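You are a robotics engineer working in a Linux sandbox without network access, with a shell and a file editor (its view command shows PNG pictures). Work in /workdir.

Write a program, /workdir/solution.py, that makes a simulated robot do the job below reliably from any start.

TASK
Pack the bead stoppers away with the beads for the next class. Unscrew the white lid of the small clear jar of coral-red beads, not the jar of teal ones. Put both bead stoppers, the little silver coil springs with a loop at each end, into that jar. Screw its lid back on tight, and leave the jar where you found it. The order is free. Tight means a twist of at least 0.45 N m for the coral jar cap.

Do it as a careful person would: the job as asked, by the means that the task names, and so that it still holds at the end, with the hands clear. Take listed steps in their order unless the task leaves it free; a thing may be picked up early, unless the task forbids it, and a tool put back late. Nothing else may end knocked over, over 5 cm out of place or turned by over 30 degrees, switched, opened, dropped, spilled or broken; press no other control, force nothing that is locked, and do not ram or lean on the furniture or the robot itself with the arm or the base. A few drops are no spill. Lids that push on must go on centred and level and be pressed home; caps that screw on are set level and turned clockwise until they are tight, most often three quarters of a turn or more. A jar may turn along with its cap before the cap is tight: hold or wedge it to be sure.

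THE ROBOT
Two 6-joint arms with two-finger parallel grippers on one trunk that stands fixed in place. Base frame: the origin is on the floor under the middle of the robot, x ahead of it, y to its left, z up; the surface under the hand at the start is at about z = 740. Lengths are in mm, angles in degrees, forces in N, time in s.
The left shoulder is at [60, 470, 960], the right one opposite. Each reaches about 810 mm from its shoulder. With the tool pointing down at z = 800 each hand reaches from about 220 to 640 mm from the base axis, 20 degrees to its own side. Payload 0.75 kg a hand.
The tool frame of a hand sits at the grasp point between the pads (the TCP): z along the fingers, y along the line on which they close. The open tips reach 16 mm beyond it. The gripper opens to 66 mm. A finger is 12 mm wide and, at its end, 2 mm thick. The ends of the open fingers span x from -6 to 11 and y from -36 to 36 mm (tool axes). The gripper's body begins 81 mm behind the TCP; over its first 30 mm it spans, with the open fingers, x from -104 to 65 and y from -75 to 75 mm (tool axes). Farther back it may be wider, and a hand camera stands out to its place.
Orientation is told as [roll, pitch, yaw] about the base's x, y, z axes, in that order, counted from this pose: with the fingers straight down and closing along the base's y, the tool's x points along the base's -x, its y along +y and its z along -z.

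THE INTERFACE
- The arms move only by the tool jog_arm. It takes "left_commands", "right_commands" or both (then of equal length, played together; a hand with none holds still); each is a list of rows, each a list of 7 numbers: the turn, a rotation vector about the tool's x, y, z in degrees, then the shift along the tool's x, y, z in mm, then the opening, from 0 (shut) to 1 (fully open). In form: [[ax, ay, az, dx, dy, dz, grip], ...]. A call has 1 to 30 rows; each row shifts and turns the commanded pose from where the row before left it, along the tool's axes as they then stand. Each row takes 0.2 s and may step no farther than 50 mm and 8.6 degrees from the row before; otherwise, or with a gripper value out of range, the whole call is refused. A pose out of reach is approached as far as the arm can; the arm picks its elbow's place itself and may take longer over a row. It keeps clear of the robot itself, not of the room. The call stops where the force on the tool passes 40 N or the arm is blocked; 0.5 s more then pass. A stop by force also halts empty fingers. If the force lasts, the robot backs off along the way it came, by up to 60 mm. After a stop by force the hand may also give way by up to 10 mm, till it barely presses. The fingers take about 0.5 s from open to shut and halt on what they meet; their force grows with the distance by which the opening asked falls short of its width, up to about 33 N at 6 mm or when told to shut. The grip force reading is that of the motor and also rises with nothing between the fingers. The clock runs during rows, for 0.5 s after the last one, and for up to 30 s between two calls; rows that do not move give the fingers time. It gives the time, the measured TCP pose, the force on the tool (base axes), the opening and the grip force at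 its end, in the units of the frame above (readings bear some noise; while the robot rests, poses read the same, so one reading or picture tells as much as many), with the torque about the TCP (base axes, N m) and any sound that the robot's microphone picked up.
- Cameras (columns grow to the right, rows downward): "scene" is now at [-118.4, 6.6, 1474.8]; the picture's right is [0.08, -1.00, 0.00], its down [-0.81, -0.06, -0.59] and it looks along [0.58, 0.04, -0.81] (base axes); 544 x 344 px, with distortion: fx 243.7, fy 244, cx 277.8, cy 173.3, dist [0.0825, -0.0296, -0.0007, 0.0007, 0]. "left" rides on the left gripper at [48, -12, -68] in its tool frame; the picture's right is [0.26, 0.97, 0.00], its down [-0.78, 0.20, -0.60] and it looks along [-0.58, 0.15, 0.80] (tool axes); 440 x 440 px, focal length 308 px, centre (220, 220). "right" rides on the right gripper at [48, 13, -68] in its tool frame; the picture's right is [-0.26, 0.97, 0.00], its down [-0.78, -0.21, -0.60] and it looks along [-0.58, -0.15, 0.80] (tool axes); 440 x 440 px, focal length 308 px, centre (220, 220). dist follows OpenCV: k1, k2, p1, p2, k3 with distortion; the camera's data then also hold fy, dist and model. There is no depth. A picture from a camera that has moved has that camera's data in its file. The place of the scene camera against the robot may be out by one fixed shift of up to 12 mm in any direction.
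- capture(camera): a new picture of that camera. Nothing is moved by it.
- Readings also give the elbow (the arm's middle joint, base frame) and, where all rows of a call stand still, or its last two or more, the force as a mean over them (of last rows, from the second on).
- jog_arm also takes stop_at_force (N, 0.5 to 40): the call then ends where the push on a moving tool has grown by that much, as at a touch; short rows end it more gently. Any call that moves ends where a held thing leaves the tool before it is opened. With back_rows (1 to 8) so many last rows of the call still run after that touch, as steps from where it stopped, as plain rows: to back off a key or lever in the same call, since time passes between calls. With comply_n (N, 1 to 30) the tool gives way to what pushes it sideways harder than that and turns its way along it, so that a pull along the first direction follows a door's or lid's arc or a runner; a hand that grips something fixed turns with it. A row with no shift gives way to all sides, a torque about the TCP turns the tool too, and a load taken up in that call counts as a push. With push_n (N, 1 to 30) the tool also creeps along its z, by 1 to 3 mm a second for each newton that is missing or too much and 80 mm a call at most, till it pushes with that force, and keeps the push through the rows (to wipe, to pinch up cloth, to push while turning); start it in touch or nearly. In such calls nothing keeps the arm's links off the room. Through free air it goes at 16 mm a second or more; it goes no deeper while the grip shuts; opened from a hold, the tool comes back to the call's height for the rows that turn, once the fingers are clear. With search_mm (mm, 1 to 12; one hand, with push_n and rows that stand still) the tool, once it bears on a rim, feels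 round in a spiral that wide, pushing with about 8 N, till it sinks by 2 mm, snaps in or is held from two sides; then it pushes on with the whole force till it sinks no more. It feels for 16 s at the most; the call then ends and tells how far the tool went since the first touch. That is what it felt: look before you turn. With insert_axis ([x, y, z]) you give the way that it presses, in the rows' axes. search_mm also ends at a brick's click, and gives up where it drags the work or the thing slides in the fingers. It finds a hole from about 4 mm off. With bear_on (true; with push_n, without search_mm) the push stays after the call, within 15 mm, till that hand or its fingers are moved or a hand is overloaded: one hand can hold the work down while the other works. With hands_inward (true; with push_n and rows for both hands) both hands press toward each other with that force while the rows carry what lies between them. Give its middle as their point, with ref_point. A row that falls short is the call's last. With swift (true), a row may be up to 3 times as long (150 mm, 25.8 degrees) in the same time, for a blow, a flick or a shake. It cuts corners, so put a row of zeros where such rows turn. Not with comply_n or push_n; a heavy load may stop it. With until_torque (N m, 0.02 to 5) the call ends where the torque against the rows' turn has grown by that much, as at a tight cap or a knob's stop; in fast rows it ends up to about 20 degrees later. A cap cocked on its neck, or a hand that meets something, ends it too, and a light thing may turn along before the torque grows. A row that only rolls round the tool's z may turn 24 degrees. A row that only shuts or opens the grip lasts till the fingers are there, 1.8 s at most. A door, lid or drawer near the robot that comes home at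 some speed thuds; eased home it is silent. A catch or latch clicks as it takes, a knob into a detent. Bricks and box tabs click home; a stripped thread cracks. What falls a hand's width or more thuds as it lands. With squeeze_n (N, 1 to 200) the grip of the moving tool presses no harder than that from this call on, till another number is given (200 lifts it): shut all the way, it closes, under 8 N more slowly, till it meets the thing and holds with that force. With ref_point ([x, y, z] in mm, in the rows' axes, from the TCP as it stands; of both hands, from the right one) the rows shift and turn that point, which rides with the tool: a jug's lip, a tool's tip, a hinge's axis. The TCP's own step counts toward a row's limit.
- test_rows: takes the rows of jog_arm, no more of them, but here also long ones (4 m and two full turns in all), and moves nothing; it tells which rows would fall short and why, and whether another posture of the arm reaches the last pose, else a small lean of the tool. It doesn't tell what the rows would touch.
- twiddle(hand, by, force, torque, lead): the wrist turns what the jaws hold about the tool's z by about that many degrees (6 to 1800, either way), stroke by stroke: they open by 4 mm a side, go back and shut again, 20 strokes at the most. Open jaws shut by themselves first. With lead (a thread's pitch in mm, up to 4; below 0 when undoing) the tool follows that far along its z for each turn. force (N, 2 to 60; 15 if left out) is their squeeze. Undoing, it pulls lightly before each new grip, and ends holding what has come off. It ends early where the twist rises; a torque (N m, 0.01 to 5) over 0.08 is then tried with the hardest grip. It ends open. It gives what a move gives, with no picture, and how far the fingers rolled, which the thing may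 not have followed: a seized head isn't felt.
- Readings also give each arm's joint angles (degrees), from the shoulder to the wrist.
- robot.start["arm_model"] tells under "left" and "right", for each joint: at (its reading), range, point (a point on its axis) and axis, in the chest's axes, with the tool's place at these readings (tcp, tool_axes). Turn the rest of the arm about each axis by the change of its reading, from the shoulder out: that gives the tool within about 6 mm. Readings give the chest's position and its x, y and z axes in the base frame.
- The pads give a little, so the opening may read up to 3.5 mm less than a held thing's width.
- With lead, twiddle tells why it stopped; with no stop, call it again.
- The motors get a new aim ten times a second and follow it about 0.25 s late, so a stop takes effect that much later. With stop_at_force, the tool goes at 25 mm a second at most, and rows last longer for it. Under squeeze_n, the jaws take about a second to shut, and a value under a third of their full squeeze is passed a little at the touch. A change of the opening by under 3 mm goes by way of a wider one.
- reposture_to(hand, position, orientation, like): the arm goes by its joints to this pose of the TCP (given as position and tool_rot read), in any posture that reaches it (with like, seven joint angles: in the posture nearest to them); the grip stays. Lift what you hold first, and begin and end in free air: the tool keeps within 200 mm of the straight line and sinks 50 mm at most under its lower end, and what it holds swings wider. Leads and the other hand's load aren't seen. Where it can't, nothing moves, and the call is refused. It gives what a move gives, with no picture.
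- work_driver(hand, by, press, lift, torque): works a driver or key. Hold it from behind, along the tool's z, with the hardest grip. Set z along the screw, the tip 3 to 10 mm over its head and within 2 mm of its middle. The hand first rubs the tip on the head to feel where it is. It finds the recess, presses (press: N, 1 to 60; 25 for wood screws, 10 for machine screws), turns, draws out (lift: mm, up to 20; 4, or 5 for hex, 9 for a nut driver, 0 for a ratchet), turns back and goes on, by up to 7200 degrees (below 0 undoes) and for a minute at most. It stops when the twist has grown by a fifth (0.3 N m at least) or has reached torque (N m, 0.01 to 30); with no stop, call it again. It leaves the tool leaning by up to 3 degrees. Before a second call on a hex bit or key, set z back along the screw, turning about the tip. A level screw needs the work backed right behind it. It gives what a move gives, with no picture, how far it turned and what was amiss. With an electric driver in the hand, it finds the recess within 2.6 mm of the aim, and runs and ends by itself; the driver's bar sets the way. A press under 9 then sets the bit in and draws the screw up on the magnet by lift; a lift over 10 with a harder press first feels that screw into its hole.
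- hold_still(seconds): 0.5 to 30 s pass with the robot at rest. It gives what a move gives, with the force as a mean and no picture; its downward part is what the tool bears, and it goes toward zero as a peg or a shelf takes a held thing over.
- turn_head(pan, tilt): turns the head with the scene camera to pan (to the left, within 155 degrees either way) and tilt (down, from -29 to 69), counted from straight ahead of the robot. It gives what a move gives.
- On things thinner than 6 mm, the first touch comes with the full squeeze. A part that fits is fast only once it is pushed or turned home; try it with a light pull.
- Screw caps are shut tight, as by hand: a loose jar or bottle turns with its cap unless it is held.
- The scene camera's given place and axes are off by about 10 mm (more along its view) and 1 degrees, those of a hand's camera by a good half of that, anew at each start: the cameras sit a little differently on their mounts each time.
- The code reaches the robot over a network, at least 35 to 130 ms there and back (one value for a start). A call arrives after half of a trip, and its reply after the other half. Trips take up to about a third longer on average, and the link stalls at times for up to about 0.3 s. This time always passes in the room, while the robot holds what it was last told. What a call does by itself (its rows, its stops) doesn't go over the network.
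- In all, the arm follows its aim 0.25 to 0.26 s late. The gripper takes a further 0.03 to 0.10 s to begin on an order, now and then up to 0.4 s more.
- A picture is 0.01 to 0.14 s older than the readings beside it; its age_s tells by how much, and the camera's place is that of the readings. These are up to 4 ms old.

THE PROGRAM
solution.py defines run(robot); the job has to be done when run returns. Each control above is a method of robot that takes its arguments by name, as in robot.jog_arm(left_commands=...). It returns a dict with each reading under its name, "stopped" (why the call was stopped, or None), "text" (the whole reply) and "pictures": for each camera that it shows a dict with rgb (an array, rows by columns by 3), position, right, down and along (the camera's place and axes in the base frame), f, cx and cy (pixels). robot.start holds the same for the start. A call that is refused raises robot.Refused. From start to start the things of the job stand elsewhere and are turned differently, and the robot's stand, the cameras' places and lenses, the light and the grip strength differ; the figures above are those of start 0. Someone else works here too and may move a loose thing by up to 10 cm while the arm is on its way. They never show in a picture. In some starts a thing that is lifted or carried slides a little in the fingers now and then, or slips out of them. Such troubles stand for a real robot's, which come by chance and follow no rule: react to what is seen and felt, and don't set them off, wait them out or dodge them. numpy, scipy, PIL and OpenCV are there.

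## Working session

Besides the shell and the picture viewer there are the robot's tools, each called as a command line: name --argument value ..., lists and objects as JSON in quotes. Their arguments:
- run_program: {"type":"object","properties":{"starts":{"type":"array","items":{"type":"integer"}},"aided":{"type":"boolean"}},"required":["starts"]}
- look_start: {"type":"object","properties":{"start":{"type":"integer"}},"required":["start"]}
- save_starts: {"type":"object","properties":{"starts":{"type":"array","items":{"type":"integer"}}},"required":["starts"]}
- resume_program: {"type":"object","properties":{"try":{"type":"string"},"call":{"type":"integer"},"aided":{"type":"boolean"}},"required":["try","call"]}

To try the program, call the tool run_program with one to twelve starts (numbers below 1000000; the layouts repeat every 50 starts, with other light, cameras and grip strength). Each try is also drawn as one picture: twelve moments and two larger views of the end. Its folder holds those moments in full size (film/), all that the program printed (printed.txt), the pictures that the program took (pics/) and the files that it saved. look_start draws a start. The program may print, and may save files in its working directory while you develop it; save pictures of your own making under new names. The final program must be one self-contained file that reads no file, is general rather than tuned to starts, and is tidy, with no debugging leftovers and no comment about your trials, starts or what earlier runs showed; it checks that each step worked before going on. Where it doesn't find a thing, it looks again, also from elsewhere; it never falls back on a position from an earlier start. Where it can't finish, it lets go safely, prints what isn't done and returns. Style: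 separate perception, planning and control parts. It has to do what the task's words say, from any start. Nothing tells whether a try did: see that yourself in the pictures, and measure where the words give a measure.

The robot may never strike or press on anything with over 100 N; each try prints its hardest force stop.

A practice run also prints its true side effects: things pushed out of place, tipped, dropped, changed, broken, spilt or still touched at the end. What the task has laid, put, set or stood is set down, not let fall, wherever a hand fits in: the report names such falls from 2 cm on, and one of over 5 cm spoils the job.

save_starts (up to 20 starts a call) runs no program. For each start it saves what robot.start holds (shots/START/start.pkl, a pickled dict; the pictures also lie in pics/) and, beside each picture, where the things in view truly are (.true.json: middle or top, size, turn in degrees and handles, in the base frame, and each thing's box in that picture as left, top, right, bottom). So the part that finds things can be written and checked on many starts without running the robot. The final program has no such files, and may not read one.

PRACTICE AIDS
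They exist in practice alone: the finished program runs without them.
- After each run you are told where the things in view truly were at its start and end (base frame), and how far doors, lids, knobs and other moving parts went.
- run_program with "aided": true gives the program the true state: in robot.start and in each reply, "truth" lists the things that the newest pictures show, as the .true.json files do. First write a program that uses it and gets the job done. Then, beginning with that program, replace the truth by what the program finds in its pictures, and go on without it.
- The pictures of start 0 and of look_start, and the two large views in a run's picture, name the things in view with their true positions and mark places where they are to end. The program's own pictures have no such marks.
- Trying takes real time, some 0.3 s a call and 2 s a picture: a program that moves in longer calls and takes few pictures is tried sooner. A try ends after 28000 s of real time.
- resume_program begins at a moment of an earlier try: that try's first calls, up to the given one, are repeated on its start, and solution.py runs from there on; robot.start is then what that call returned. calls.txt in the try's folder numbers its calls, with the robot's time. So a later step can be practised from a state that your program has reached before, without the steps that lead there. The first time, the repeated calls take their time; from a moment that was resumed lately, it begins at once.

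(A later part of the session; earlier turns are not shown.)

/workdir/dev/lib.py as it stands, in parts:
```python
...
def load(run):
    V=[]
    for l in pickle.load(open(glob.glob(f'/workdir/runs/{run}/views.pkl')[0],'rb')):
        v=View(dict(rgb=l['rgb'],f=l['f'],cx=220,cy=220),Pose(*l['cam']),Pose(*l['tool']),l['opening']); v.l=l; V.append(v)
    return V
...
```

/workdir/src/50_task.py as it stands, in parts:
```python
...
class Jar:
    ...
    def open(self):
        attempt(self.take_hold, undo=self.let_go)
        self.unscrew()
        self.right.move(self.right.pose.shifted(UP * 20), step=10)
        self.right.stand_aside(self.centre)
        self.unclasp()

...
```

```bash
cd /workdir && sed -n 322,348p src/50_task.py; cat src/30_planning.py
```

```text
            self.regrip_lid(ROLL_RANGE)
        raise Failure("the lid doesn't come off")

    # --- Closing -----------------------------------------------------------------------------------------------------

    def close(self):
        attempt(self.hold_open, undo=self.unclasp)
        for _ in range(3):
            self.seat_lid()
            if self.screw_on():
                self.put_home()
                return
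            self.unscrew()
            self.note_seat(self.left.pose.outward(self.seat.centre))
        raise Failure("the lid doesn't go on straight")

    def seat_lid(self):
        """Bring the lid over the jar, line it up by the left camera and set it on the neck."""
        right = self.right
        centre = self.top.recall(self.drift)
        if np.linalg.norm(right.pose.p - centre) > 60:
            over = Pose(centre + UP * 35, facing(right.kinematics, centre, 90))
            right.swing_joints(np.r_[right.kinematics.posture(right.as_read(over))[:5], -ROLL_RANGE])
        in_hand = self.lid_in_hand()
        right.settle(plan_lid_grip(right.pose, Lid(centre + UP * 15), in_hand), 2, step=8)
        for search_width in (3.0, 4.5, 6.0, 8.0):
            if self.lower_lid(self.line_up_lid(in_hand), search_width):


# ---------------------------------------------------------------------------------------------------------------------
# Planning
# ---------------------------------------------------------------------------------------------------------------------

JAR_IN_HAND = np.array([PAD_X, 0.0, 10.0])      # where the held point of each thing lies in the tool frame
LID_IN_HAND = Lid([0.0, 0.0, 9.3], -UP)
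COIL_IN_HAND = np.array([PAD_X, 0.0, TIP_Z - COIL_RADIUS])
FAR_IN_SIGHT, NEAR_IN_SIGHT = (-15.0, 0.0, 95.0), (8.0, 0.0, 60.0)      # ahead of the fingers and within the picture
HOLD_UNDER_LID, HOLD_PITCH = 40.0, 9.0
PICK_OPENING, WIDE_OPENING = 25.0, 48.0         # for a stopper that lies along the fingers, and for one that lies anyhow
HOVER = 14.0
DRAW_LENGTH = 90.0
TRAVEL_Z = LID_Z + 45.0                         # at this height a hand passes over the jar
LONGEST_SHIFT = 26.0                            # the jar stands safely this far toward a corner of its block
ROLL_RANGE = 163.0


def reaches(kinematics, pose, stretch=0.945):
    """Whether the arm gets there clear of its stops and within that share of its length, so that it can move finely."""
    if np.linalg.norm(pose.advanced(-kinematics.hand_length).p - kinematics.shoulder) > stretch * kinematics.arm_length:
        return False
    joints = kinematics.posture(pose)
    within = np.all((joints > kinematics.limits[:, 0] + 4) & (joints < kinematics.limits[:, 1] - 4))
    return within and np.linalg.norm(kinematics.forward(joints).p - pose.p) < 1


def hand_points(opening):
    """Points all over the fingers, the gripper's body and its camera, in the tool frame."""
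    def box(*spans):
        return list(itertools.product(*(np.linspace(low, high, int((high - low) / 15) + 2) for low, high in spans)))

    fingers = [finger_section(opening, side, back) for side in (-1, 1) for back in range(0, 100, 5)]
    return np.vstack([*fingers, box((-104, 65), (-75, 75), (-180, -81)), box((25, 75), (-40, 40), (-81, -55))])


def clearance(pose, hand, jar):
    """How far those points of the hand stay from the jar and its block on their way straight down to pose, and the
    ones behind the fingers from the table."""
    points = pose.outward(hand) - jar
    distance, height = np.linalg.norm(points[:, :2], axis=1), points[:, 2]
    from_jar = np.hypot(np.clip(distance - JAR_RADIUS, 0, None), np.clip(height - LID_HEIGHT, 0, None))
    from_block = np.abs(points[:, :2]).max(1) - BLOCK_SIZE / 2
    from_table = height[hand[:, 2] < -50] + jar[2] - TABLE_Z
    return min(np.where(height < 10 - JAR_HEIGHT, from_block, from_jar).min(), from_table.min())


def facing(kinematics, point, pitch):
    """Tool axes with the fingers pointing from the shoulder toward point, that many degrees below level."""
    return attitude(0, pitch - 90, bearing(point - kinematics.shoulder))


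def at_travel_height(pose):
    return pose.shifted(UP * max(TRAVEL_Z - pose.p[2], 0.0))


def plan_view(kinematics, mount, point, distance):
    """A pose from which the camera sees point, clear of the fingers and as steeply as it can: from that distance, or
    from farther off if the hand would be too low."""
    sight = mount.R @ unit(np.array([0.0, -0.25, 1.0]))
    for pitch in range(110, 35, -5):
        pose = Pose.placing(mount.p + distance * sight, point, facing(kinematics, point, pitch))
        ray = pose.R @ sight
        pose = pose.shifted(ray * max(TRAVEL_Z - 10 - pose.p[2], 0.0) / ray[2])
        if reaches(kinematics, pose):
            return pose
    return None


def plan_survey(xs, ys, z, first):
    """A grid of points to look at, each the nearest to the one before."""
    points, route = [np.array([x, y, z]) for x in xs for y in ys], [first]
    while points:
        route.append(points.pop(int(np.argmin(np.linalg.norm(np.array(points) - route[-1], axis=1)))))
    return route[1:]


def plan_jar_grip(kinematics, lid_centre):
    """The hand around the jar's wall, from the side."""
    return Pose.placing(JAR_IN_HAND, lid_centre - UP * HOLD_UNDER_LID, facing(kinematics, lid_centre, HOLD_PITCH))


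def plan_jar_shift(kinematics, lid_centre, lean):
    """The least shift of the jar that lets this arm hold it, as a vector."""
    for distance in np.arange(0, LONGEST_SHIFT + 1, 2.0):
        shift = distance * unit(np.sign(kinematics.shoulder - lid_centre) * [1, 1, 0])
        grip = plan_jar_grip(kinematics, lid_centre + shift)
        if reaches(kinematics, Pose(grip.p, lean.T @ grip.R), stretch=0.97):
            break
    return shift


def plan_lid_grip(hand, lid, in_hand=LID_IN_HAND):
    """The pose, rolled as the hand is now, that brings in_hand (in the tool frame) onto lid."""
    return Pose.placing(in_hand.centre, lid.centre, turn_onto(hand.R @ in_hand.axis, lid.axis) @ hand.R)


def pick_pose(stopper, axes):
    """The hand with these axes and with its fingers on both sides of the coil."""
    return Pose.placing(COIL_IN_HAND, stopper.centre, axes)


def stand_off(pose, distance):
    """That far short of pose: a little above it and then back along the fingers, so that the camera keeps it in view."""
    return pose.shifted(UP * HOVER).advanced(HOVER - distance)


def plan_pick(kinematics, stopper, jar, opening=PICK_OPENING):
    """Tool axes for the pick that are as upright as the reach and the jar allow; None if there are none. The hand may
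    lean far along the coil but little across it, as both fingertips must get down to the table."""
    usual, hand = facing(kinematics, stopper.centre, 90)[:, 0], hand_points(opening)
    choices = []
    for along, across, roll in itertools.product(range(-40, 41, 5), range(-15, 16, 5), (0, 180)):
        axes = attitude(across, 0, stopper.heading) @ turn([0, along, 0]) @ turn(UP * roll)
        choices.append((abs(along) + 2.5 * abs(across) - 12 * usual @ axes[:, 0], axes))
    choices.sort(key=lambda choice: choice[0])
    for stretch, least_clearance in ((0.945, 20), (0.97, 5)):
        for _, axes in choices:
            pose = pick_pose(stopper, axes)
            if clearance(pose, hand, jar) > least_clearance and reaches(kinematics, pose, stretch):
                return axes
    return None


def plan_draw(kinematics, centre, jar):
    """Tool axes with which to take hold of a stopper whichever way it lies, and a shift along the table that brings it
    nearer to the shoulder or clear of the jar; None if there are none."""
    hand, outward = hand_points(WIDE_OPENING), bearing(centre - kinematics.shoulder)
    for aside in (0, 30, -30, 60, -60, 90):
        axes = plan_pick(kinematics, Stopper(centre, outward + aside, 1.0), jar, WIDE_OPENING)
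        for veer in (0, 30, -30, 60, -60) if axes is not None else ():
            shift = turn(UP * (outward + veer)) @ [-DRAW_LENGTH, 0.0, 0.0]
            way = [Pose.placing(COIL_IN_HAND, centre + share * shift, axes) for share in (0.25, 0.5, 0.75, 1.0)]
            if centre[0] + shift[0] > min(centre[0], jar[0] - 90) and all(clearance(pose, hand, jar) > 8 for pose in way):
                return axes, shift
    return None


def stopper_points(stopper):
    """Points on the outside of the stopper's coil (the first 24) and loops."""
    c, s, zero = ring(1.0, 12).T
    parts = [np.c_[zero + end * COIL_LENGTH / 2, COIL_RADIUS * c, COIL_RADIUS * s] for end in (-1, 1)]
    parts += [np.c_[end * LOOP_ALONG + LOOP_RADII[0] * c, LOOP_ACROSS + LOOP_RADII[1] * s, zero] for end in (-1, 1)]
    return Pose(stopper.centre, turn(UP * stopper.heading)).outward(np.vstack(parts))


def plan_release_pitch(kinematics, mouth):
    """A slant at which the arm reaches over the jar's mouth and a stopper goes in end first."""
    for pitch in range(46, 19, -3):
        if reaches(kinematics, Pose.placing(COIL_IN_HAND, mouth, facing(kinematics, mouth, pitch))):
            break
    return pitch


def plan_release(mouth, axes, load, opening):
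    """The pose with the load (points in the tool frame) centred in the jar, as deep as the opened fingers can go."""
    spread = load @ axes.T
    over_rim = Pose(mouth - (spread.min(0) + spread.max(0)) / 2, axes)
    fingers = np.vstack([finger_section(opening, side, back) for side in (-1, 1) for back in range(62)])
    fingers = over_rim.outward(fingers) - mouth
    over_wall = np.linalg.norm(fingers[:, :2], axis=1) > MOUTH_RADIUS - 2.0
    return over_rim.shifted(UP * (3.0 - fingers[over_wall, 2].min()))
```

```bash
cd /workdir && cat src/20_perception.py
```

```text
# ---------------------------------------------------------------------------------------------------------------------
# Perception
# ---------------------------------------------------------------------------------------------------------------------

UNSEEN = 0.25                           # what a hidden piece of an outline counts, against one that is confirmed


def stated_camera(picture):
    return Pose(picture["position"], turn(turn_vector(np.array([picture[k] for k in ("right", "down", "along")]).T)))


class View:
    """A picture with its camera's pose and, for a hand camera, the tool's pose and opening."""

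    def __init__(self, picture, camera, tool=None, opening=None):
        self.rgb = np.asarray(picture["rgb"], np.float32)
        self.camera, self.tool, self.opening = camera, tool, opening
        self.focal = np.array([picture["f"], picture.get("fy", picture["f"])])
        self.centre = np.array([picture["cx"], picture["cy"]]) - 0.5
        self.distortion = picture.get("dist")
        self.size = np.array(self.rgb.shape[1::-1])

    def project(self, points):
        local = self.camera.inward(points)
        return self.centre + self.focal * local[..., :2] / np.maximum(local[..., 2:], 1.0)

    def ray(self, pixel):
        plane = (np.asarray(pixel, float) - self.centre) / self.focal
        if self.distortion is not None:
            plane = cv2.undistortPoints(plane.reshape(1, 1, 2), np.eye(3), np.asarray(self.distortion)).ravel()
        return self.camera.R @ np.r_[plane, 1.0]

    def at_height(self, pixel, z):
        ray = self.ray(pixel)
        return self.camera.p + ray * (z - self.camera.p[2]) / min(ray[2], -1e-6)

    def depth(self, point):
        return self.camera.inward(point)[2]

    def covered_by(self, points):
        """True at the pixels that the convex body of these points covers."""
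        hull = cv2.convexHull(np.clip(self.project(points), -9000, 9000).round().astype(np.int32))
        return cv2.fillConvexPoly(np.zeros(self.rgb.shape[:2], np.uint8), hull, 1) > 0

    def clear_mask(self, margin=4):
        """True at the pixels that are off the picture's border and not covered by the own fingers."""
        hidden = np.ones(self.rgb.shape[:2], np.uint8)
        hidden[1:-1, 1:-1] = 0
        if self.tool is not None:
            for side in (-1, 1):
                hidden |= self.covered_by(self.tool.outward(finger_corners(self.opening, side)))
        return cv2.dilate(hidden, np.ones((2 * margin + 1,) * 2, np.uint8)) == 0

    def vivid(self):
        """The picture with its colours stressed, for outlines that show in hue alone."""
        return self.rgb + 2 * blurred(self.rgb - self.rgb.mean(2, keepdims=True), 0.8)


def sample(image, pixels):
    """The image's values at (column, row) places, interpolated."""
    if image.ndim == 3:
        return np.stack([sample(image[..., c], pixels) for c in range(image.shape[2])], -1)
    return map_coordinates(image, [pixels[..., 1], pixels[..., 0]], order=1, mode="constant")


def blurred(image, sigma):
    return cv2.GaussianBlur(image.astype(np.float32), (0, 0), sigma)


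def locate_edges(image, pixels, normals, reach):
    """The strongest edge within reach along each normal, and its step across two pixels."""
    offsets = np.arange(-reach - 1, reach + 1.01, 0.25)
    profile = sample(image, pixels[:, None] + offsets[None, :, None] * normals[:, None])
    step = profile[:, 8:] - profile[:, :-8]
    step = np.linalg.norm(step, axis=2) if image.ndim == 3 else step
    offsets = offsets[4:-4]
    peak = (step * (1 - 0.3 * (offsets / reach) ** 2)).argmax(1)
    strength = step[np.arange(len(peak)), peak]
    weight = np.clip(step - 0.7 * strength[:, None], 0, None) * (np.abs(offsets - offsets[peak, None]) < 2)
    return pixels + normals * ((weight @ offsets) / (weight.sum(1) + 1e-9))[:, None], strength


# --- The hand cameras' mounts ----------------------------------------------------------------------------------------

def finger_section(opening, side, back):
    """Corners of a finger's cross-section, that far back from its tip: near outer, near inner, far inner, far outer."""
    near, far = TIP_NEAR_X + NEAR_SLOPE * back, TIP_FAR_X - FAR_SLOPE * back
    inner, outer = opening / 2 + INNER_SLOPE * back, opening / 2 + TIP_THICKNESS + OUTER_SLOPE * back
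    z = TIP_Z - back
    return np.array([[near, side * outer, z], [near, side * inner, z], [far, side * inner, z], [far, side * outer, z]])


def finger_corners(opening, side):
    return np.vstack([finger_section(opening, side, back) for back in (0, 62)])


def finger_outline(opening, count):
    """Points along the three outline edges of each fingertip, and the side of the finger of each edge."""
    along = np.linspace(0.12, 0.88, count)[:, None]
    edges, sides = [], []
    for side in (-1, 1):
        tip, middle, base = (finger_section(opening, side, back) for back in (0, 22, 35))
        for a, b in ((middle[0], tip[0]), (tip[1], tip[2]), (tip[2], base[2])):
            edges.append(a + along * (b - a))
            sides.append(side)
    return np.array(edges), np.array(sides)


def calibrate_mount(picture, stated_mount, opening):
    """The camera's pose in the tool frame, fitted to the outline of the open fingers; None if they don't show."""
    view = View(picture, stated_mount)
    grey = view.rgb.mean(2)
    edges, sides = finger_outline(opening, 10)

    def mount(x):
        return Pose(stated_mount.p + x[:3], turn(x[3:]) @ stated_mount.R)

    def outline(x):
        view.camera = mount(x)
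        pixels = view.project(edges)
        normals = unit(pixels[:, -1] - pixels[:, 0])[:, ::-1] * [-1, 1] * sides[:, None]
        return pixels.reshape(-1, 2), np.repeat(normals, edges.shape[1], 0)

    normals = outline(np.zeros(6))[1][::3]
    darkness = blurred(grey < 0.5 * np.percentile(grey, 75), 2.5)
    shifts = np.array(list(itertools.product(np.arange(-21, 22, 1.5), repeat=3)))
    pixels = view.project(edges.reshape(-1, 3)[::3] - shifts[:, None])
    contrast = sample(darkness, pixels - 4 * normals) - sample(darkness, pixels + 4 * normals)
    x = np.r_[shifts[contrast.mean(1).argmax()], 0, 0, 0]
    for reach in (9, 5, 3, 3):
        pixels, normals = outline(x)
        found, strength = locate_edges(grey, pixels, normals, reach)
        seen = (strength > 20) & np.all((pixels > 4) & (pixels < view.size - 5), 1)

        def misses(x):
            pixels, normals = outline(x)
            return ((pixels - found) * normals).sum(1)

        x = least_squares(lambda x: np.r_[misses(x)[seen] / 0.3, x[:3] / 6, x[3:] / 0.4], x, loss="soft_l1").x
    return mount(x) if np.mean(seen & (np.abs(misses(x)) < 0.8)) > 0.75 else None


# --- The jar and its lid ---------------------------------------------------------------------------------------------

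def coral_mask(view):
    rgb = blurred(view.rgb, 0.8)
    red, green, blue = np.log(rgb + 8).transpose(2, 0, 1)
    return (red - green - 0.9 * np.abs(green - blue) > 0.13) & (rgb[..., 0] > 40) & view.clear_mask(1)


def coral_patches(view, z):
    """The coral patches that have about the size of a jar's beads, as place at height z and pixels; likeliest first."""
    mask = cv2.morphologyEx(coral_mask(view).astype(np.uint8), cv2.MORPH_CLOSE, np.ones((5, 5), np.uint8))
    count, labels, stats, centres = cv2.connectedComponentsWithStats(mask)
    patches = []
    for label in range(1, count):
        area, point = stats[label, cv2.CC_STAT_AREA], view.at_height(centres[label], z)
        share = area * (view.depth(point) / view.focal[0]) ** 2 / (np.pi * JAR_RADIUS ** 2)
        if area >= 8 and 0.08 < share < 2.0 and view.ray(centres[label])[2] < -0.2:
            patches.append((abs(np.log(share / 0.7)), point, np.argwhere(labels == label)[:, ::-1]))
    return [patch[1:] for patch in sorted(patches, key=lambda patch: patch[0])]


def nearest_beads(view, guess):
    """The middle of the largest coral patch, as far from the camera as the guess; the guess if there is none."""
    count, _, stats, centres = cv2.connectedComponentsWithStats((blurred(coral_mask(view), 4) > 0.5).astype(np.uint8))
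    if count < 2:
        return guess
    return view.camera.p + view.ray(centres[1 + stats[1:, cv2.CC_STAT_AREA].argmax()]) * view.depth(guess)


def ring(radius, count=48):
    angles = np.linspace(0, 2 * np.pi, count, endpoint=False)
    return radius * np.c_[np.cos(angles), np.sin(angles), np.zeros(count)]


def cylinder(centre, radius, heights):
    return np.vstack([centre + ring(radius) + UP * height for height in heights])


def fit_beads(view, guess, pixels, free_axes, most_scatter):
    """The middle of the beads, from the sides and the foot of their pixels; None if these don't fit a jar of them."""
    down = bearing(view.project(guess - UP * 10) - view.project(guess))
    angles = np.radians(down + np.arange(-100, 101, 10))
    directions = np.array([np.cos(angles), np.sin(angles)])
    extents, scale = (pixels @ directions).max(0), view.depth(guess) / view.focal[0]

    def misses(shift):
        outline = view.project(cylinder(guess + shift @ free_axes, BEADS_RADIUS, (-9, 7)))
        return ((outline @ directions).max(0) - extents) * scale

    fit = least_squares(misses, np.zeros(len(free_axes)), loss="soft_l1", f_scale=0.8)
    return guess + fit.x @ free_axes if np.median(np.abs(fit.fun)) < most_scatter else None


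def locate_beads(view, guess, spread):
    """The middle of the beads as seen from above, at the guess's height; None if they don't show."""
    near = [patch for patch in coral_patches(view, guess[2]) if np.linalg.norm(patch[0] - guess) < spread]
    if not near:
        return None
    return fit_beads(view, *max(near, key=lambda patch: len(patch[1])), np.eye(3)[:2], 3.0)


def locate_beads_beside(view, guess):
    """The middle of the beads as seen from close beside the jar, within 10 mm of the guess; else None."""
    mask = coral_mask(view) & view.covered_by(cylinder(guess, BEADS_RADIUS + 4, (-17, 12)))
    pixels = np.argwhere(cv2.morphologyEx(mask.astype(np.uint8), cv2.MORPH_OPEN, np.ones((9, 9), np.uint8)))[:, ::-1]
    beads = fit_beads(view, guess, pixels, np.eye(3), 0.8) if len(pixels) else None
    return beads if beads is not None and np.linalg.norm(beads - guess) < 10 else None


def metal_area(view, beads):
    """How many square mm within the open jar are grey, unlike the beads and the wood behind them."""
    def covered(radius):
        return view.covered_by(cylinder(beads, radius, (8, 40)))

    greyness = (view.rgb[..., 2] + 8) / (view.rgb[..., 0] + 8)
    clear = view.clear_mask()
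    wood = np.median(greyness[covered(JAR_RADIUS + 30) & ~covered(JAR_RADIUS + 8) & clear])
    grey = covered(BEADS_RADIUS - 1) & clear & (greyness > wood + 0.5 * (1 - wood))
    return grey.sum() * (view.depth(beads + UP * 20) / view.focal[0]) ** 2


class Lid:
    """The lid's middle and its axis (out of its top), with the share of its outline that the picture confirmed."""

    def __init__(self, centre, axis=UP, support=0.0):
        self.centre, self.axis, self.support = np.array(centre, float), unit(np.array(axis, float)), support

    def rims(self):
        circle = ring(1.0, 120) @ turn_onto(UP, self.axis).T
        top = LID_HEIGHT / 2
        profile = ((LID_RADIUS, -top), (LID_RADIUS, top - LID_BEVEL), (LID_RADIUS - LID_BEVEL, top))
        return np.vstack([self.centre + radius * circle + height * self.axis for radius, height in profile])

    def outline(self, view, count=90):
        """Evenly spread pixels along the lid's silhouette, and their outward normals."""
        hull = cv2.convexHull(view.project(self.rims()).astype(np.float32))[:, 0].astype(float)
        hull = np.vstack([hull, hull[:1]])
        length = np.r_[0, np.cumsum(np.linalg.norm(np.diff(hull, axis=0), axis=1))]
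        spots = (np.arange(count) + 0.5) * length[-1] / count
        pixels = np.c_[np.interp(spots, length, hull[:, 0]), np.interp(spots, length, hull[:, 1])]
        normals = unit(np.diff(hull, axis=0)[np.searchsorted(length, spots) - 1])[:, ::-1] * [1, -1]
        return pixels, normals * np.sign(((pixels - pixels.mean(0)) * normals).sum(1, keepdims=True))

    def seen_from(self, pose):
        return Lid(pose.inward(self.centre), pose.R.T @ self.axis, self.support)

    def carried_by(self, pose):
        return Lid(pose.outward(self.centre), pose.R @ self.axis, self.support)


def edge_maps(view, count):
    """For each of count directions, how clearly an edge crosses it at each pixel; a low mark where that can't be seen."""
    smooth = blurred(view.rgb, 1.5)
    across, down = (cv2.Sobel(smooth, cv2.CV_32F, dx, 1 - dx) / 8 for dx in (1, 0))
    clear = view.clear_mask() & (smooth.min(2) > 40)
    slopes = [np.linalg.norm(c * across + s * down, axis=2) for c, s, _ in ring(1.0, 2 * count)[:count].astype(np.float32)]
    return [np.where(clear, np.clip((slopes[k] - slopes[k - count // 2]) / 7, -0.2, 1), UNSEEN) for k in range(count)]


def search_lid(view, guess, spread, tilt_spread):
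    """Poses near the guess at which the lid's silhouette meets many edges: the best first, and no two alike."""
    depth, middle = view.depth(guess.centre), view.project(guess.centre)
    radius = int(min(spread * view.focal[0] / depth, 150)) + 2
    pad, width = 2 * radius + 2, 2 * radius + 1
    maps = [np.pad(edges, pad, constant_values=UNSEEN) for edges in edge_maps(view, 12)]
    tilts = [np.zeros(3), *ring(0.7 * tilt_spread, 4) @ turn_onto(UP, guess.axis).T]
    step = max(0.01, 1.5 * depth / (LID_RADIUS * view.focal[0]))
    scales = np.exp(np.arange(-spread / depth, spread / depth + step / 2, step))
    found = []
    for tilt, scale in itertools.product(tilts, scales):
        lid = Lid(view.camera.p + (guess.centre - view.camera.p) * scale, turn(tilt) @ guess.axis)
        pixels, normals = lid.outline(view, 60)
        bins = np.round(np.arctan2(normals[:, 1], normals[:, 0]) / np.pi * 12).astype(int) % 12
        corners = np.clip(pixels.round(), -radius - 1, view.size + radius).astype(int) + pad - radius
        votes = sum(maps[k][row:row + width, column:column + width] for (column, row), k in zip(corners, bins))
        shift = np.array(np.unravel_index(votes.argmax(), votes.shape)[::-1]) - radius
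        found.append(Lid(view.camera.p + view.ray(middle + shift) * depth * scale, lid.axis, votes.max() / len(pixels)))
    distinct = []
    for lid in sorted(found, key=lambda lid: -lid.support):
        if all(np.linalg.norm(view.camera.R.T @ (lid.centre - other.centre) / [3, 3, 0.05 * depth]) > 1 for other in distinct):
            distinct.append(lid)
    return distinct


def refine_lid(view, guess, tilt_spread):
    """The lid's pose fitted to the edges near the guess's silhouette."""
    clear = view.clear_mask().astype(np.float32)
    sideways = turn_onto(UP, guess.axis)[:, :2]

    def lid(x):
        return Lid(guess.centre + x[:3], turn(sideways @ x[3:]) @ guess.axis)

    x = np.zeros(5)
    for reach in (6, 4, 3, 2):
        pixels, normals = lid(x).outline(view)
        found, strength = locate_edges(view.vivid, pixels, normals, reach)
        visible = sample(clear, pixels) > 0.9
        seen = visible & (strength > 10)
        if seen.sum() < 20:
            return Lid(guess.centre, guess.axis)

        def misses(x):
            return (view.project(lid(x).rims()) @ normals.T).max(0) - (found * normals).sum(1)

        x = least_squares(lambda x: np.r_[misses(x)[seen] / (0.12 * reach), x[:3] / 30, x[3:] / tilt_spread], x,
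                          loss="cauchy").x
    fitted = lid(x)
    fitted.support = np.sum(seen & (np.abs(misses(x)) < 0.9)) / max(visible.sum(), 45)
    return fitted


def is_white(view, lid):
    """Whether what lies within the lid's silhouette is pale and nearly colourless."""
    pixels, _ = lid.outline(view, 30)
    inner = np.vstack([pixels.mean(0) + share * (pixels - pixels.mean(0)) for share in (0.5, 0.85)])
    colours = sample(view.rgb, inner[sample(view.clear_mask().astype(np.float32), inner) > 0.9])
    return len(colours) > 10 and np.percentile(colours.min(1) / (colours.max(1) + 1), 80) > 0.68


def find_lid(view, guess, spread, tilt_spread=5.0, least_support=0.78):
    """The white lid within spread of the guess, or None."""
    if view.depth(guess.centre) < 40:
        return None
    best = Lid(guess.centre, guess.axis)
    for start in search_lid(view, guess, spread, tilt_spread)[:8]:
        if spread > 15:
            start = search_lid(view, start, 7, tilt_spread / 2)[0]
        lid = refine_lid(view, refine_lid(view, start, tilt_spread), tilt_spread)
        from_below = (view.camera.p - lid.centre) @ lid.axis < 0
        if lid.support > best.support and (from_below or is_white(view, lid)):
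            best = lid
        if best.support > 0.88:
            break
    return best if best.support > least_support else None
```

```bash
cd /workdir && cat src/25_stoppers.py; cat dev/t_carry.py; cat dev/trace.py; cat dev/dbg.py; cat dev/ev.sh; cat dev/t_drop.py
```

```text
# --- The stoppers ----------------------------------------------------------------------------------------------------

class Stopper:
    """The middle of a stopper's coil, the bearing of its axis and how well the picture fits a stopper."""

    def __init__(self, centre, heading, score):
        self.centre, self.heading, self.score = np.array(centre, float), heading, score


def stopper_filters(heading, pitch, size, upward=None):
    """Filters at pitch mm a pixel: for each half of the coil, for each loop and for the bare table around them.

    For a stopper that stands on edge, upward is the shift in the picture that one mm of height makes.
    """
    half = int(25 * size / pitch)
    axes = turn(UP * heading)[:2, :2]
    spots = np.stack(np.mgrid[-half:half + 1, -half:half + 1][::-1], -1) * pitch / size @ axes
    along, across = spots[..., 0], spots[..., 1]
    loop_way = np.array([0.0, 1.0]) if upward is None else upward @ axes

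    def mean_over(weight):
        return (weight / weight.sum()).astype(np.float32)

    def soft(distance):
        return np.clip(0.5 - distance / pitch, 0, 1)

    off_coil = np.maximum(np.abs(along) - COIL_LENGTH / 2, np.abs(across) - COIL_RADIUS)
    beside_coil = mean_over(soft(np.abs(off_coil - 2.6) - 1.6))
    around = (off_coil > 4) & (np.hypot(along / 25, (across - 2) / 18) < 1)
    coils, loops = [], []
    for end in (-1, 1):
        c, s, _ = ring(1.0, 72).T
        wire = np.outer(end * LOOP_ALONG + LOOP_RADII[0] * c, [1, 0]) + np.outer(LOOP_ACROSS + LOOP_RADII[1] * s, loop_way)
        off_wire = np.minimum(cKDTree(wire).query(spots, distance_upper_bound=5)[0], 5)
        beyond = (off_coil > 1.5) & (end * along > 0)
        coils.append(mean_over(soft(off_coil + 0.4) * soft(-end * along)) - beside_coil)
        loops.append(mean_over(np.exp(-(off_wire / 0.9) ** 2) * beyond) -
                     mean_over(soft(np.abs(off_wire - 2.8) - 0.9) * beyond))
        around &= off_wire > 3
    return coils, loops, mean_over(around)


class TopView:
    """A square of a level plane as seen from above: how dark and how metallic each spot is against the wood."""

    def __init__(self, view, centre, half_width, pitch):
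        steps = np.arange(-half_width, half_width + pitch / 2, pitch)
        self.points = centre + np.stack([*np.meshgrid(steps, steps), np.zeros((len(steps),) * 2)], -1)
        self.pitch, self.upward = pitch, (centre - view.camera.p)[:2] / (view.camera.p[2] - centre[2])
        pixels = view.project(self.points).astype(np.float32)
        clear = cv2.remap(view.clear_mask(2).astype(np.uint8), pixels, None, cv2.INTER_NEAREST) > 0
        clear &= view.camera.inward(self.points)[..., 2] > 30
        rgb = cv2.remap(view.rgb, pixels, None, cv2.INTER_LINEAR, borderMode=cv2.BORDER_REPLICATE)
        rgb[~clear] = np.median(rgb[clear], 0) if clear.any() else 0
        wood = cv2.medianBlur(rgb.astype(np.uint8), 2 * int(14 / pitch) + 1).astype(np.float32) + 5
        ratio = (rgb + 5) / wood
        self.dark = np.clip(1 - ratio[..., 0], -0.1, 0.7) * clear
        self.metal = np.clip(ratio[..., 2] - ratio[..., 0], -0.05, 0.4) * clear
        self.clutter = np.where(clear, np.clip(np.abs(self.dark) + np.abs(self.metal) - 0.08, 0, 0.4), 0.2)
        self.on_wood = clear & (wood[..., 0] > 1.08 * wood[..., 2])

    def score(self, heading, size=1.0, on_edge=False, alone=False):
        """How well each spot fits a stopper at that heading; with alone, one that has bare table all around it."""
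        coils, loops, around = stopper_filters(heading, self.pitch, size, self.upward if on_edge else None)
        coil = np.minimum(*[cv2.filter2D(self.dark + 0.7 * self.metal, -1, half) for half in coils])
        loop = np.minimum(*[cv2.filter2D(self.metal, -1, wire) for wire in loops])
        score = np.sqrt(np.clip(coil, 0, None) * np.clip(loop + 0.01, 0, None))
        return (score - 1.5 * cv2.filter2D(self.clutter, -1, around) if alone else score) * self.on_wood


def find_stoppers(view, centre, half_width, least_score, alone=True):
    """The stoppers that lie in a square about centre, at its height; the clearest first."""
    top = TopView(view, centre, half_width + 25, 1.0 if half_width > 70 else 0.6)
    headings = np.arange(0, 360, 15)
    scores = np.array([top.score(heading, alone=alone) for heading in headings])
    best, found = scores.max(0) * (np.abs(top.points - centre).max(2) <= half_width), []
    while best.max() > least_score:
        spot = np.unravel_index(best.argmax(), best.shape)
        found.append(Stopper(top.points[spot], headings[scores[(slice(None), *spot)].argmax()], best[spot]))
        best[np.linalg.norm(top.points - top.points[spot], axis=2) < 11] = 0
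    return found


def track_stopper(view, guess, spread):
    """The stopper near the guess in a close picture, with its distance taken from its size; None if it isn't there."""
    found = find_stoppers(view, guess.centre, spread, 0.08, alone=False)
    if not found:
        return None
    rough = max(found, key=lambda stopper: stopper.score * (2 - min(abs(wrapped(stopper.heading - guess.heading, 180)), 30) / 30))
    top = TopView(view, rough.centre, 34, 0.4)
    near = np.linalg.norm(top.points - rough.centre, axis=2) < 5

    def fit(heading, size, on_edge):
        score = top.score(heading, size, on_edge) * near
        return score.max(), heading, size, on_edge, np.unravel_index(score.argmax(), score.shape)

    best = max(fit(rough.heading, 1.0, False), *(fit(heading, 1.0, True) for heading in range(0, 180, 15)))
    for sizes, turns in ((np.arange(0.88, 1.13, 0.04), (-9, 0, 9)), (np.arange(0.97, 1.035, 0.01), (-3, 0, 3))):
        _, heading, size, on_edge, _ = best
        best = max(fit(heading + a, size * b, on_edge) for a in turns for b in sizes)
    score, heading, size, _, spot = best
    z = np.clip(view.camera.p[2] + (guess.centre[2] - view.camera.p[2]) / size, TABLE_Z, TABLE_Z + 25)
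    return Stopper(view.at_height(view.project(top.points[spot]), z), heading, score) if score > 0.11 else None


def find_bare_spot(view, centre, half_width):
    """The point of a square about centre that has the most bare table around it and is near the centre."""
    top = TopView(view, centre, half_width + 40, 2.0)
    clutter = cv2.blur(np.where(top.on_wood, top.clutter, 0.4).astype(np.float32), (41, 41))
    cost = clutter + 1e-4 * np.linalg.norm(top.points - centre, axis=2)
    cost[np.abs(top.points - centre).max(2) > half_width] = np.inf
    return top.points[np.unravel_index(cost.argmin(), cost.shape)]


def _exp(robot):
    global STOPPER_SQUEEZE
    job = Job(robot); left, jar, P = job.left, job.jar, job.packer; rig = jar.rig
    for arm in (job.left, job.right):
        arm.reposture(arm.joints); arm.calibrate_camera()
    P.note(left.look(), np.array([400.0, 100.0]), 220)
    lid = jar.find(); jar.top = Mark(left, lid.centre)
    front = plan_view(left.kinematics, left.mount, lid.centre - UP * 30, 200)
    rng = np.random.default_rng(int(lid.centre[0] * 100))
    for trial in range(8):
        STOPPER_SQUEEZE = (10.0, 200.0)[trial % 2] if MIX else 10.0
        note('## trial', trial, 'squeeze', STOPPER_SQUEEZE)
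        if trial in DRAWS:
            point = P.hints[0] if P.hints else lid.centre * [1, 1, 0] + [0, 220, 745]
            view = P.look_at(point); found = P.note(view, point, 160)
            if found:
                note('## before draw', trs(rig)); place = P.draw_nearer(found[0]); P.hints.insert(0, place)
                P.look_at(place); note('## after draw', place, trs(rig))
        load = P.fetch()
        if load is None: note('## none found'); break
        left.swing(front); left.settle(front, 2.5); left.swing(front.shifted(UP * 20).advanced(30)); left.swing(front)
        if not left.holding:
            left.set_grip(FULL_OPENING); continue
        while True:
            spot = Stopper(lid.centre * [1, 1, 0] + [rng.uniform(-60, 80), rng.uniform(150, 300), 744.7], rng.uniform(0, 180), 1)
            axes = plan_pick(left.kinematics, spot, lid.centre)
            if axes is not None and np.linalg.norm((spot.centre - left.kinematics.shoulder)[:2]) > 470: break
        pose = pick_pose(spot, axes)
        left.swing(at_travel_height(pose)); left.settle(pose.shifted(UP * 28), 4)
        left.move(pose.shifted(UP * 16), step=4, pressing=True); left.touch_down(rows=9)
        left.set_grip(left.opening + 16); left.rise(); left.set_grip(FULL_OPENING); P.hints.insert(0, spot.centre)
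MIX, DRAWS = True, (2, 4, 6)
def run(robot):
    try: _exp(robot)
    finally: dump()


import functools as _ft, traceback as _tb
_RIG = []
_ri = Rig.__init__
def _rinit(self, robot): _ri(self, robot); _RIG.append(self)
Rig.__init__ = _rinit
def _short(r):
    if isinstance(r, Lid): return f"lid{r.centre} ax{r.axis[:2]*57.3} s{r.support:.2f}"
    if isinstance(r, Stopper): return f"st{r.centre} h{r.heading} s{r.score:.2f}"
    if isinstance(r, View): return ''
    if isinstance(r, (tuple, list)): return ' '.join(_short(x) for x in r)
    if isinstance(r, np.ndarray): return str(r) if r.size <= 3 else f"mid{r[:24].mean(0)}"
    return f"{r:.2f}" if isinstance(r, (float, np.floating)) else str(r)
_F = open('trace.txt', 'w')
def note(*a): print(*a, file=_F, flush=True)
def _wrap(name, fn):
    @_ft.wraps(fn)
    def w(*a, **k):
        rig = _RIG[0]
        try: r = fn(*a, **k)
        except Failure as e:
            if not getattr(e, 'told', 0): e.told = 1; note(f"{rig.reading['time']:.0f}", name, 'RAISED', e, f"v{len(LOG)-1}", trs(rig))
            raise
        note(f"{rig.reading['time']:.0f}", name, '' if r is None else _short(r), f"op {rig.reading['left_opening']}/{rig.reading['right_opening']} v{len(LOG)-1}", f"drift{a[0].drift}" if name == 'inspect' else '',
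             trs(rig) if name in ('inspect', 'lid_over_seat', 'hold_closed', 'pick', 'lid_in_hand') else '')
        return r
    return w
for _c in (Jar, Picker, Job):
    for _n, _f in list(vars(_c).items()):
        if callable(_f) and _n not in ('__init__', 'holds_stopper', 'guesses', 'search', 'look_at', 'undone', 'unclasp', 'let_go', 'let_go_of_lid', 'home_in'): setattr(_c, _n, _wrap(_n, _f))
see_lid = _wrap('see_lid', see_lid); metal_area = _wrap('metal', metal_area)
_settle = Arm.settle
def _s(self, target, within=1.2, *a, **k):
    t, n = self.rig.reading['time'], len(CALLS); r = _settle(self, target, within, *a, **k)
    note(f"   {self.side[0]} settle<{within} n{len(CALLS)-n} miss{self.pose.p-target.p} q{self.joints[1:3]}", '' if r else 'FAILED'); return r
Arm.settle = _s
_play = Arm.play
_OP = {}
def _p(self, rows, **o):
    r = _play(self, rows, **o); R = self.rig.reading
    if r: note(f"   !! {self.side} {R['time']} {r[:90]} F{self.read('ft_force')} T{self.read('ft_torque')} q{self.joints}")
    if len(rows) == 1 and rows[0][2] and abs(rows[0][2]) < 1: note('   twist', self.read('ft_torque')[2], round(self.joints[5], 1))
    for s in ('left', 'right'):
        g = self.grip if s == self.side else _OP.get(s, (1, 0))[0]
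        if s in _OP and _OP[s][0] == g == 0 and abs(_OP[s][1] - R[s + '_opening']) > 0.6: note(f"   ## {s} opening {_OP[s][1]} -> {R[s + '_opening']} at {R['time']} pos {R[s + '_position']}")
        _OP[s] = (g, R[s + '_opening'])
    snd = [l for l in R['text'].split('\n') if _re.search('sound|thud|click|crack|heard|microphone', l)]
    if snd: note('   ## sound', R['time'], snd)
    return r
Arm.play = _p
_rp = Arm.reposture
def _r(self, joints):
    t = self.rig.reading['time']; q = self.joints; _rp(self, joints); note(f"   {'!!' if t > 9 else ''} reposture {self.side} {t} -> {self.rig.reading['time']} moved {self.joints - q}")
Arm.reposture = _r
_track = track_stopper
def track_stopper(view, guess, spread):
    r = _track(view, guess, spread); note('   track', _short(r), r and view.tool.inward(r.centre), f"v{len(LOG)-1}"); return r
_run = run
def run(robot):
    try: _run(robot)
    finally: dump()


import pickle as _pk, re as _re
np.set_printoptions(suppress=True, linewidth=220, precision=1)
LOG = []
def say(*a): print(*a)
def tr(rig, name): return [t for t in rig.reading.get('truth', []) if t['name'] == name]
def trs(rig):
    return ' '.join(f"{n[-7:]}{t['centre']}y{t['yaw']:.0f}t{t['tilt']}".replace('.0', '') for n in ('coral bead jar', 'coral jar cap', 'spring bead stopper') for t in tr(rig, n))
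_look = Arm.look
def _logged_look(self):
    v = _look(self)
    LOG.append(dict(side=self.side, rgb=v.rgb.astype(np.uint8), cam=(v.camera.p, v.camera.R), tool=(v.tool.p, v.tool.R), opening=v.opening,
                    f=v.focal[0], truth=self.rig.reading.get('truth'), time=self.rig.reading['time'], lean=self.lean))
    return v
Arm.look = _logged_look
def dump(): _pk.dump(LOG, open('views.pkl', 'wb'))
CALLS=[]
_call=Rig.call
def _logged_call(self,control,**a):
    r=_call(self,control,**a)
    if control!='capture': CALLS.append(dict(control=control,args=a,reply={k:v for k,v in r.items() if k not in('pictures','truth')}))
    return r
Rig.call=_logged_call
def dump(): _pk.dump(LOG, open('views.pkl', 'wb')); _pk.dump(CALLS, open('calls.pkl', 'wb'))
#!/bin/sh
# events of a run
for d in /workdir/runs/$1_start*; do echo "== ${d##*/}"; grep -E '!!|##|RAISED|FAILED|track None|lid_lies_at False|regrip| shift|put_in False|tighten|pick  op|metal' $d/trace.txt | grep -v 'torque grew' | sed -E 's/; the commanded.* F/ F/; s/ op .* v/ v/' | awk '/ metal /{m=m" "int($3); next} {print} END{print "metal" m}' | cut -c1-${2:-190}; done
import pickle,glob,os,numpy as np,sys
np.set_printoptions(suppress=True,precision=0,linewidth=200)
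n=0;ops=[]
for d in sorted(glob.glob('/workdir/runs/0*_start*')):
    run=os.path.basename(d)
    if run<sys.argv[1] or not os.path.exists(d+'/calls.pkl'): continue
    C=pickle.load(open(d+'/calls.pkl','rb')); V=pickle.load(open(d+'/views.pkl','rb'))
    for side in ('left','right'):
      held=None
      for k,c in enumerate(C):
        r=c['reply']; rows=c['args'].get(side+'_commands'); op=r[side+'_opening']; p=np.array(r[side+'_position'])
        if rows is None: continue
        if rows[-1][6]==0 and held is None and 4.5<op<20 and p[2]<770: held=(r['time'],op,p,k); seq=[op]; path=0; last=p
        elif held:
            path+=np.linalg.norm(p-last); last=p
            if abs(op-seq[-1])>1: seq.append(op)
            if rows[-1][6]>0: ops.append((held[1],0,seq[-2] if len(seq)>1 else seq[0])); held=None
            elif op<3:
                after=[v for v in V if v['time']>r['time']][:3]
                st=[np.array(t['centre']) for v in after[:1] for t in v['truth'] or [] if 'stopper' in t['name']]
                print(run,side[0],f"t{r['time']:.0f} +{r['time']-held[0]:.1f}s call+{k-held[3]} rows{len(rows)} {str(r['stopped'])[:18]} seq{seq} path{path:.0f} at{p} picked{held[2]} then{st}")
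                ops.append((held[1],1,seq[-2])); held=None
ops=np.array(ops)
for lo,hi in ((4,9.5),(9.5,13),(13,20)):
    m=(ops[:,0]>lo)&(ops[:,0]<=hi); print(lo,hi,m.sum(),ops[m,1].sum())
```

```bash
cd /workdir/dev && cat calls.py; python3 - <<'E'
import pickle,numpy as np
C=pickle.load(open('/workdir/runs/024_start33/calls.pkl','rb'))
n=0
for k,c in enumerate(C):
    if c['args'].get('push_n'):
        n+=1
        if n<3:
            print(c['args'].keys()); print(c['reply']['text']); print('-----')
for k,c in enumerate(C):
    if c['reply']['stopped']:
        print(c['reply']['text'][:700]); print('---'); break
for k,c in enumerate(C):
    if c['control']=='reposture_to':
        print(c['reply']['text'][:700]); print('---'); break
E
grep -h reposture /workdir/runs/02[34]_*/trace.txt | head -30
```

```text
import pickle,sys,numpy as np
np.set_printoptions(suppress=True,linewidth=220,precision=1)
run,t0,t1=sys.argv[1],float(sys.argv[2]),float(sys.argv[3]); rows='r' in sys.argv[4:]
for c in pickle.load(open(f'/workdir/runs/{run}/calls.pkl','rb')):
    r=c['reply']
    if t0<=r['time']<=t1:
        a=c['args']; s='left' if 'left_commands' in a else 'right'
        R=np.array(a.get(s+'_commands',[[0]*7]))
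        print(r['time'],c['control'],s,len(R),'sum',R[:,:6].sum(0),'g',round(R[-1,6],2),{k:v for k,v in a.items() if 'commands' not in k and k!='insert_axis'},'->',r[s+'_position'],r[s+'_tool_rot'],'F',r[s+'_ft_force'],'op',r[s+'_opening'],'q',np.array(r[s+'_joint angles']), (r['stopped'] or ''), [k for k in r if 'reach' in k])
        if rows: print(R.round(2)); print(r['text'])
dict_keys(['left_commands', 'push_n', 'insert_axis'])
time: 37.1
left_position: [350.9, 117.1, 759.8]
left_tool_rot: [-1.2, -2.6, -12.0]
left_ft_force: [-9.1, 10.7, 5.4]
left_mean force: [-8.67, 11.63, 5.3]
left_ft_torque: [0.18, 0.26, 0.08]
left_opening: 25.0
left_grip_force: 0.0
left_joint angles: [50.8, 37.0, 0.0, 95.9, -1.0, 44.3, 39.4]
left_elbow: [202.4, 291.0, 1161.4]
right_position: [439.8, -452.4, 1081.7]
right_tool_rot: [-0.9, 1.3, -37.2]
right_ft_force: [-1.9, -0.2, 0.2]
right_mean force: [-2.32, -0.07, -0.62]
right_ft_torque: [0.01, -0.06, -0.02]
right_opening: 66.1
right_grip_force: 0.0
right_joint angles: [2.6, 5.3, 0.0, 79.3, 0.1, 97.0, 39.7]
right_elbow: [147.3, -466.8, 1255.0]
left joints allow a turn about the tool's z of: [210.0, -130.0]
chest position: [-0.1, 0.1, 959.8]
chest axes: [[1.0, 0.0, 0.0], [0.0, 1.0, 0.0], [0.0, 0.0, 1.0]]
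head pan, tilt: [-29.1, 61.9]
-----
dict_keys(['left_commands', 'push_n', 'insert_axis'])
time: 60.2
left_position: [491.4, 4.0, 768.5]
left_tool_rot: [-1.0, -23.3, -23.2]
left_ft_force: [-17.2, 18.8, 8.2]
left_mean force: [-15.65, 17.87, 7.86]
left_ft_torque: [0.17, 0.21, 0.01]
left_opening: 8.0
left_grip_force: 23.0
left_joint angles: [50.2, 58.0, 0.0, 54.9, -13.1, 46.5, 34.1]
left_elbow: [241.5, 250.7, 1068.6]
right_position: [439.9, -452.3, 1081.2]
right_tool_rot: [-1.0, 1.4, -37.2]
right_ft_force: [-0.8, -0.2, -1.0]
right_mean force: [-1.23, 0.24, -0.25]
right_ft_torque: [-0.02, -0.01, -0.03]
right_opening: 66.1
right_grip_force: 0.1
right_joint angles: [2.6, 5.4, 0.0, 79.3, 0.2, 97.0, 39.7]
right_elbow: [147.3, -466.8, 1255.0]
left joints allow a turn about the tool's z of: [210.0, -140.0]
chest position: [-0.2, 0.1, 959.8]
chest axes: [[1.0, 0.0, 0.0001], [0.0, 1.0, 0.0], [-0.0001, 0.0, 1.0]]
head pan, tilt: [-29.1, 61.9]
-----
time: 229.4
left_position: [446.7, -50.9, 911.2]
left_tool_rot: [-24.0, -19.2, 1.8]
left_ft_force: [5.4, -8.1, 3.1]
left_ft_torque: [0.17, 0.07, 0.04]
left_opening: 0.8
left_grip_force: 0.0
left_joint angles: [53.7, 44.2, 0.0, 55.4, -1.3, 50.0, 51.9]
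left_elbow: [208.6, 268.7, 1134.6]
right_position: [440.1, -452.4, 1080.0]
right_tool_rot: [-1.0, 1.5, -37.2]
right_ft_force: [-0.6, 1.0, -0.1]
right_ft_torque: [0.01, -0.04, 0.0]
right_opening: 66.1
right_grip_force: 0.0
right_joint angles: [2.6, 5.5, 0.0, 79.3, 0.2, 97.0, 39.7]
right_elbow: [145.4, -468.2, 1252.5]
left joints allow a turn about the tool's z of: [220.0, -120.0]
chest position: [-0.1, 0.1, 959.8]
chest axes: [[1.0, 0.0, 0.0], [0
---
time: 0.8
left_position: [279.5, 76.4, 1091.6]
left_tool_rot: [0.8, 0.5, -0.1]
left_ft_force: [0.0, 1.1, 3.4]
left_ft_torque: [0.02, -0.04, 0.01]
left_opening: 66.1
left_grip_force: 0.2
left_joint angles: [60.8, 21.0, 0.0, 55.0, 0.1, 105.0, 60.7]
left_elbow: [138.6, 328.4, 1221.3]
right_position: [350.6, -228.5, 1088.0]
right_tool_rot: [-0.5, 0.3, 0.0]
right_ft_force: [1.8, 1.5, 0.7]
right_ft_torque: [0.09, 0.04, -0.01]
right_opening: 66.1
right_grip_force: 0.0
right_joint angles: [39.8, 4.2, 0.0, 79.5, -0.1, 96.9, 39.8]
right_elbow: [121.4, -416.6, 1257.5]
chest position: [-0.1, 0.1, 959.8]
chest axes: [[1.0, 0.0, 0.0], [0.0, 1.0, 0.0], [0.0, 0.0, 1.0]]
head pan, tilt: [-29.1, 61.9]
---
    reposture left 0.0 -> 0.8 moved [-0.   0.3  0.1 -0.  -0.2 -0. ]
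    reposture right 0.8 -> 1.7 moved [-0.   0.1  0.1  0.1 -0.1 -0. ]
   !! reposture left 340.1 -> 342.9 moved [  0.6   4.5 -48.7  -1.5 102.5  50.2]
    reposture left 0.0 -> 0.8 moved [-0.   0.1  0.1  0.  -0.1 -0. ]
    reposture right 0.8 -> 1.7 moved [ 0.   0.1 -0.  -0.1  0.   0. ]
    reposture left 0.0 -> 0.8 moved [-0.   0.   0.1  0.  -0.  -0. ]
    reposture right 0.8 -> 1.6 moved [-0.   0.1  0.1  0.  -0.  -0. ]
    reposture left 0.0 -> 0.8 moved [ 0.   0.3 -0.1 -0.   0.   0. ]
    reposture right 0.8 -> 1.6 moved [-0.   0.2 -0.  -0.   0.  -0. ]
    reposture left 0.0 -> 0.8 moved [ 0.   0.2  0.2 -0.1 -0.  -0. ]
    reposture right 0.8 -> 1.6 moved [-0.   0.1  0.1  0.1 -0.1  0. ]
    reposture left 0.0 -> 0.8 moved [ 0.   0.3 -0.1 -0.1 -0.1  0. ]
    reposture right 0.8 -> 1.7 moved [-0.   0.1 -0.   0.1  0.  -0. ]
    reposture left 0.0 -> 0.8 moved [ 0.   0.2  0.2 -0.  -0.2 -0. ]
    reposture right 0.8 -> 1.7 moved [-0.   0.1  0.1  0.  -0.  -0. ]
    reposture left 0.0 -> 0.8 moved [-0.  -0.   0.1  0.  -0.1 -0. ]
    reposture right 0.8 -> 1.7 moved [-0.1  0.2  0.1  0.1 -0.  -0.1]
    reposture left 0.0 -> 0.8 moved [-0.   0.2  0.1  0.  -0.2 -0. ]
    reposture right 0.8 -> 1.8 moved [ 0.  -0.   0.1 -0.1 -0.1  0. ]
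    reposture left 0.0 -> 1.3 moved [ 0.1  0.2  0.1 -0.1 -0.2  0.1]
    reposture right 1.3 -> 2.2 moved [ 0.   0.2  0.  -0.  -0.   0. ]
    reposture left 0.0 -> 0.8 moved [ 0.   0.2  0.3 -0.1 -0.2  0. ]
    reposture right 0.8 -> 1.8 moved [-0. -0.  0. -0. -0. -0.]
    reposture left 0.0 -> 0.8 moved [-0.   0.2 -0.1  0.1  0.  -0. ]
    reposture right 0.8 -> 1.8 moved [-0.   0.1  0.1  0.  -0.  -0. ]
    reposture left 0.0 -> 1.3 moved [-0.   0.2  0.1 -0.  -0.1 -0. ]
    reposture right 1.3 -> 2.4 moved [ 0.   0.   0.   0.  -0.1  0. ]
    reposture left 0.0 -> 0.8 moved [-0.   0.2  0.  -0.  -0.  -0. ]
    reposture right 0.8 -> 1.8 moved [-0.1  0.1  0.1  0.1 -0.  -0. ]
    reposture left 0.0 -> 0.8 moved [-0.   0.4 -0.  -0.   0.1 -0. ]
```

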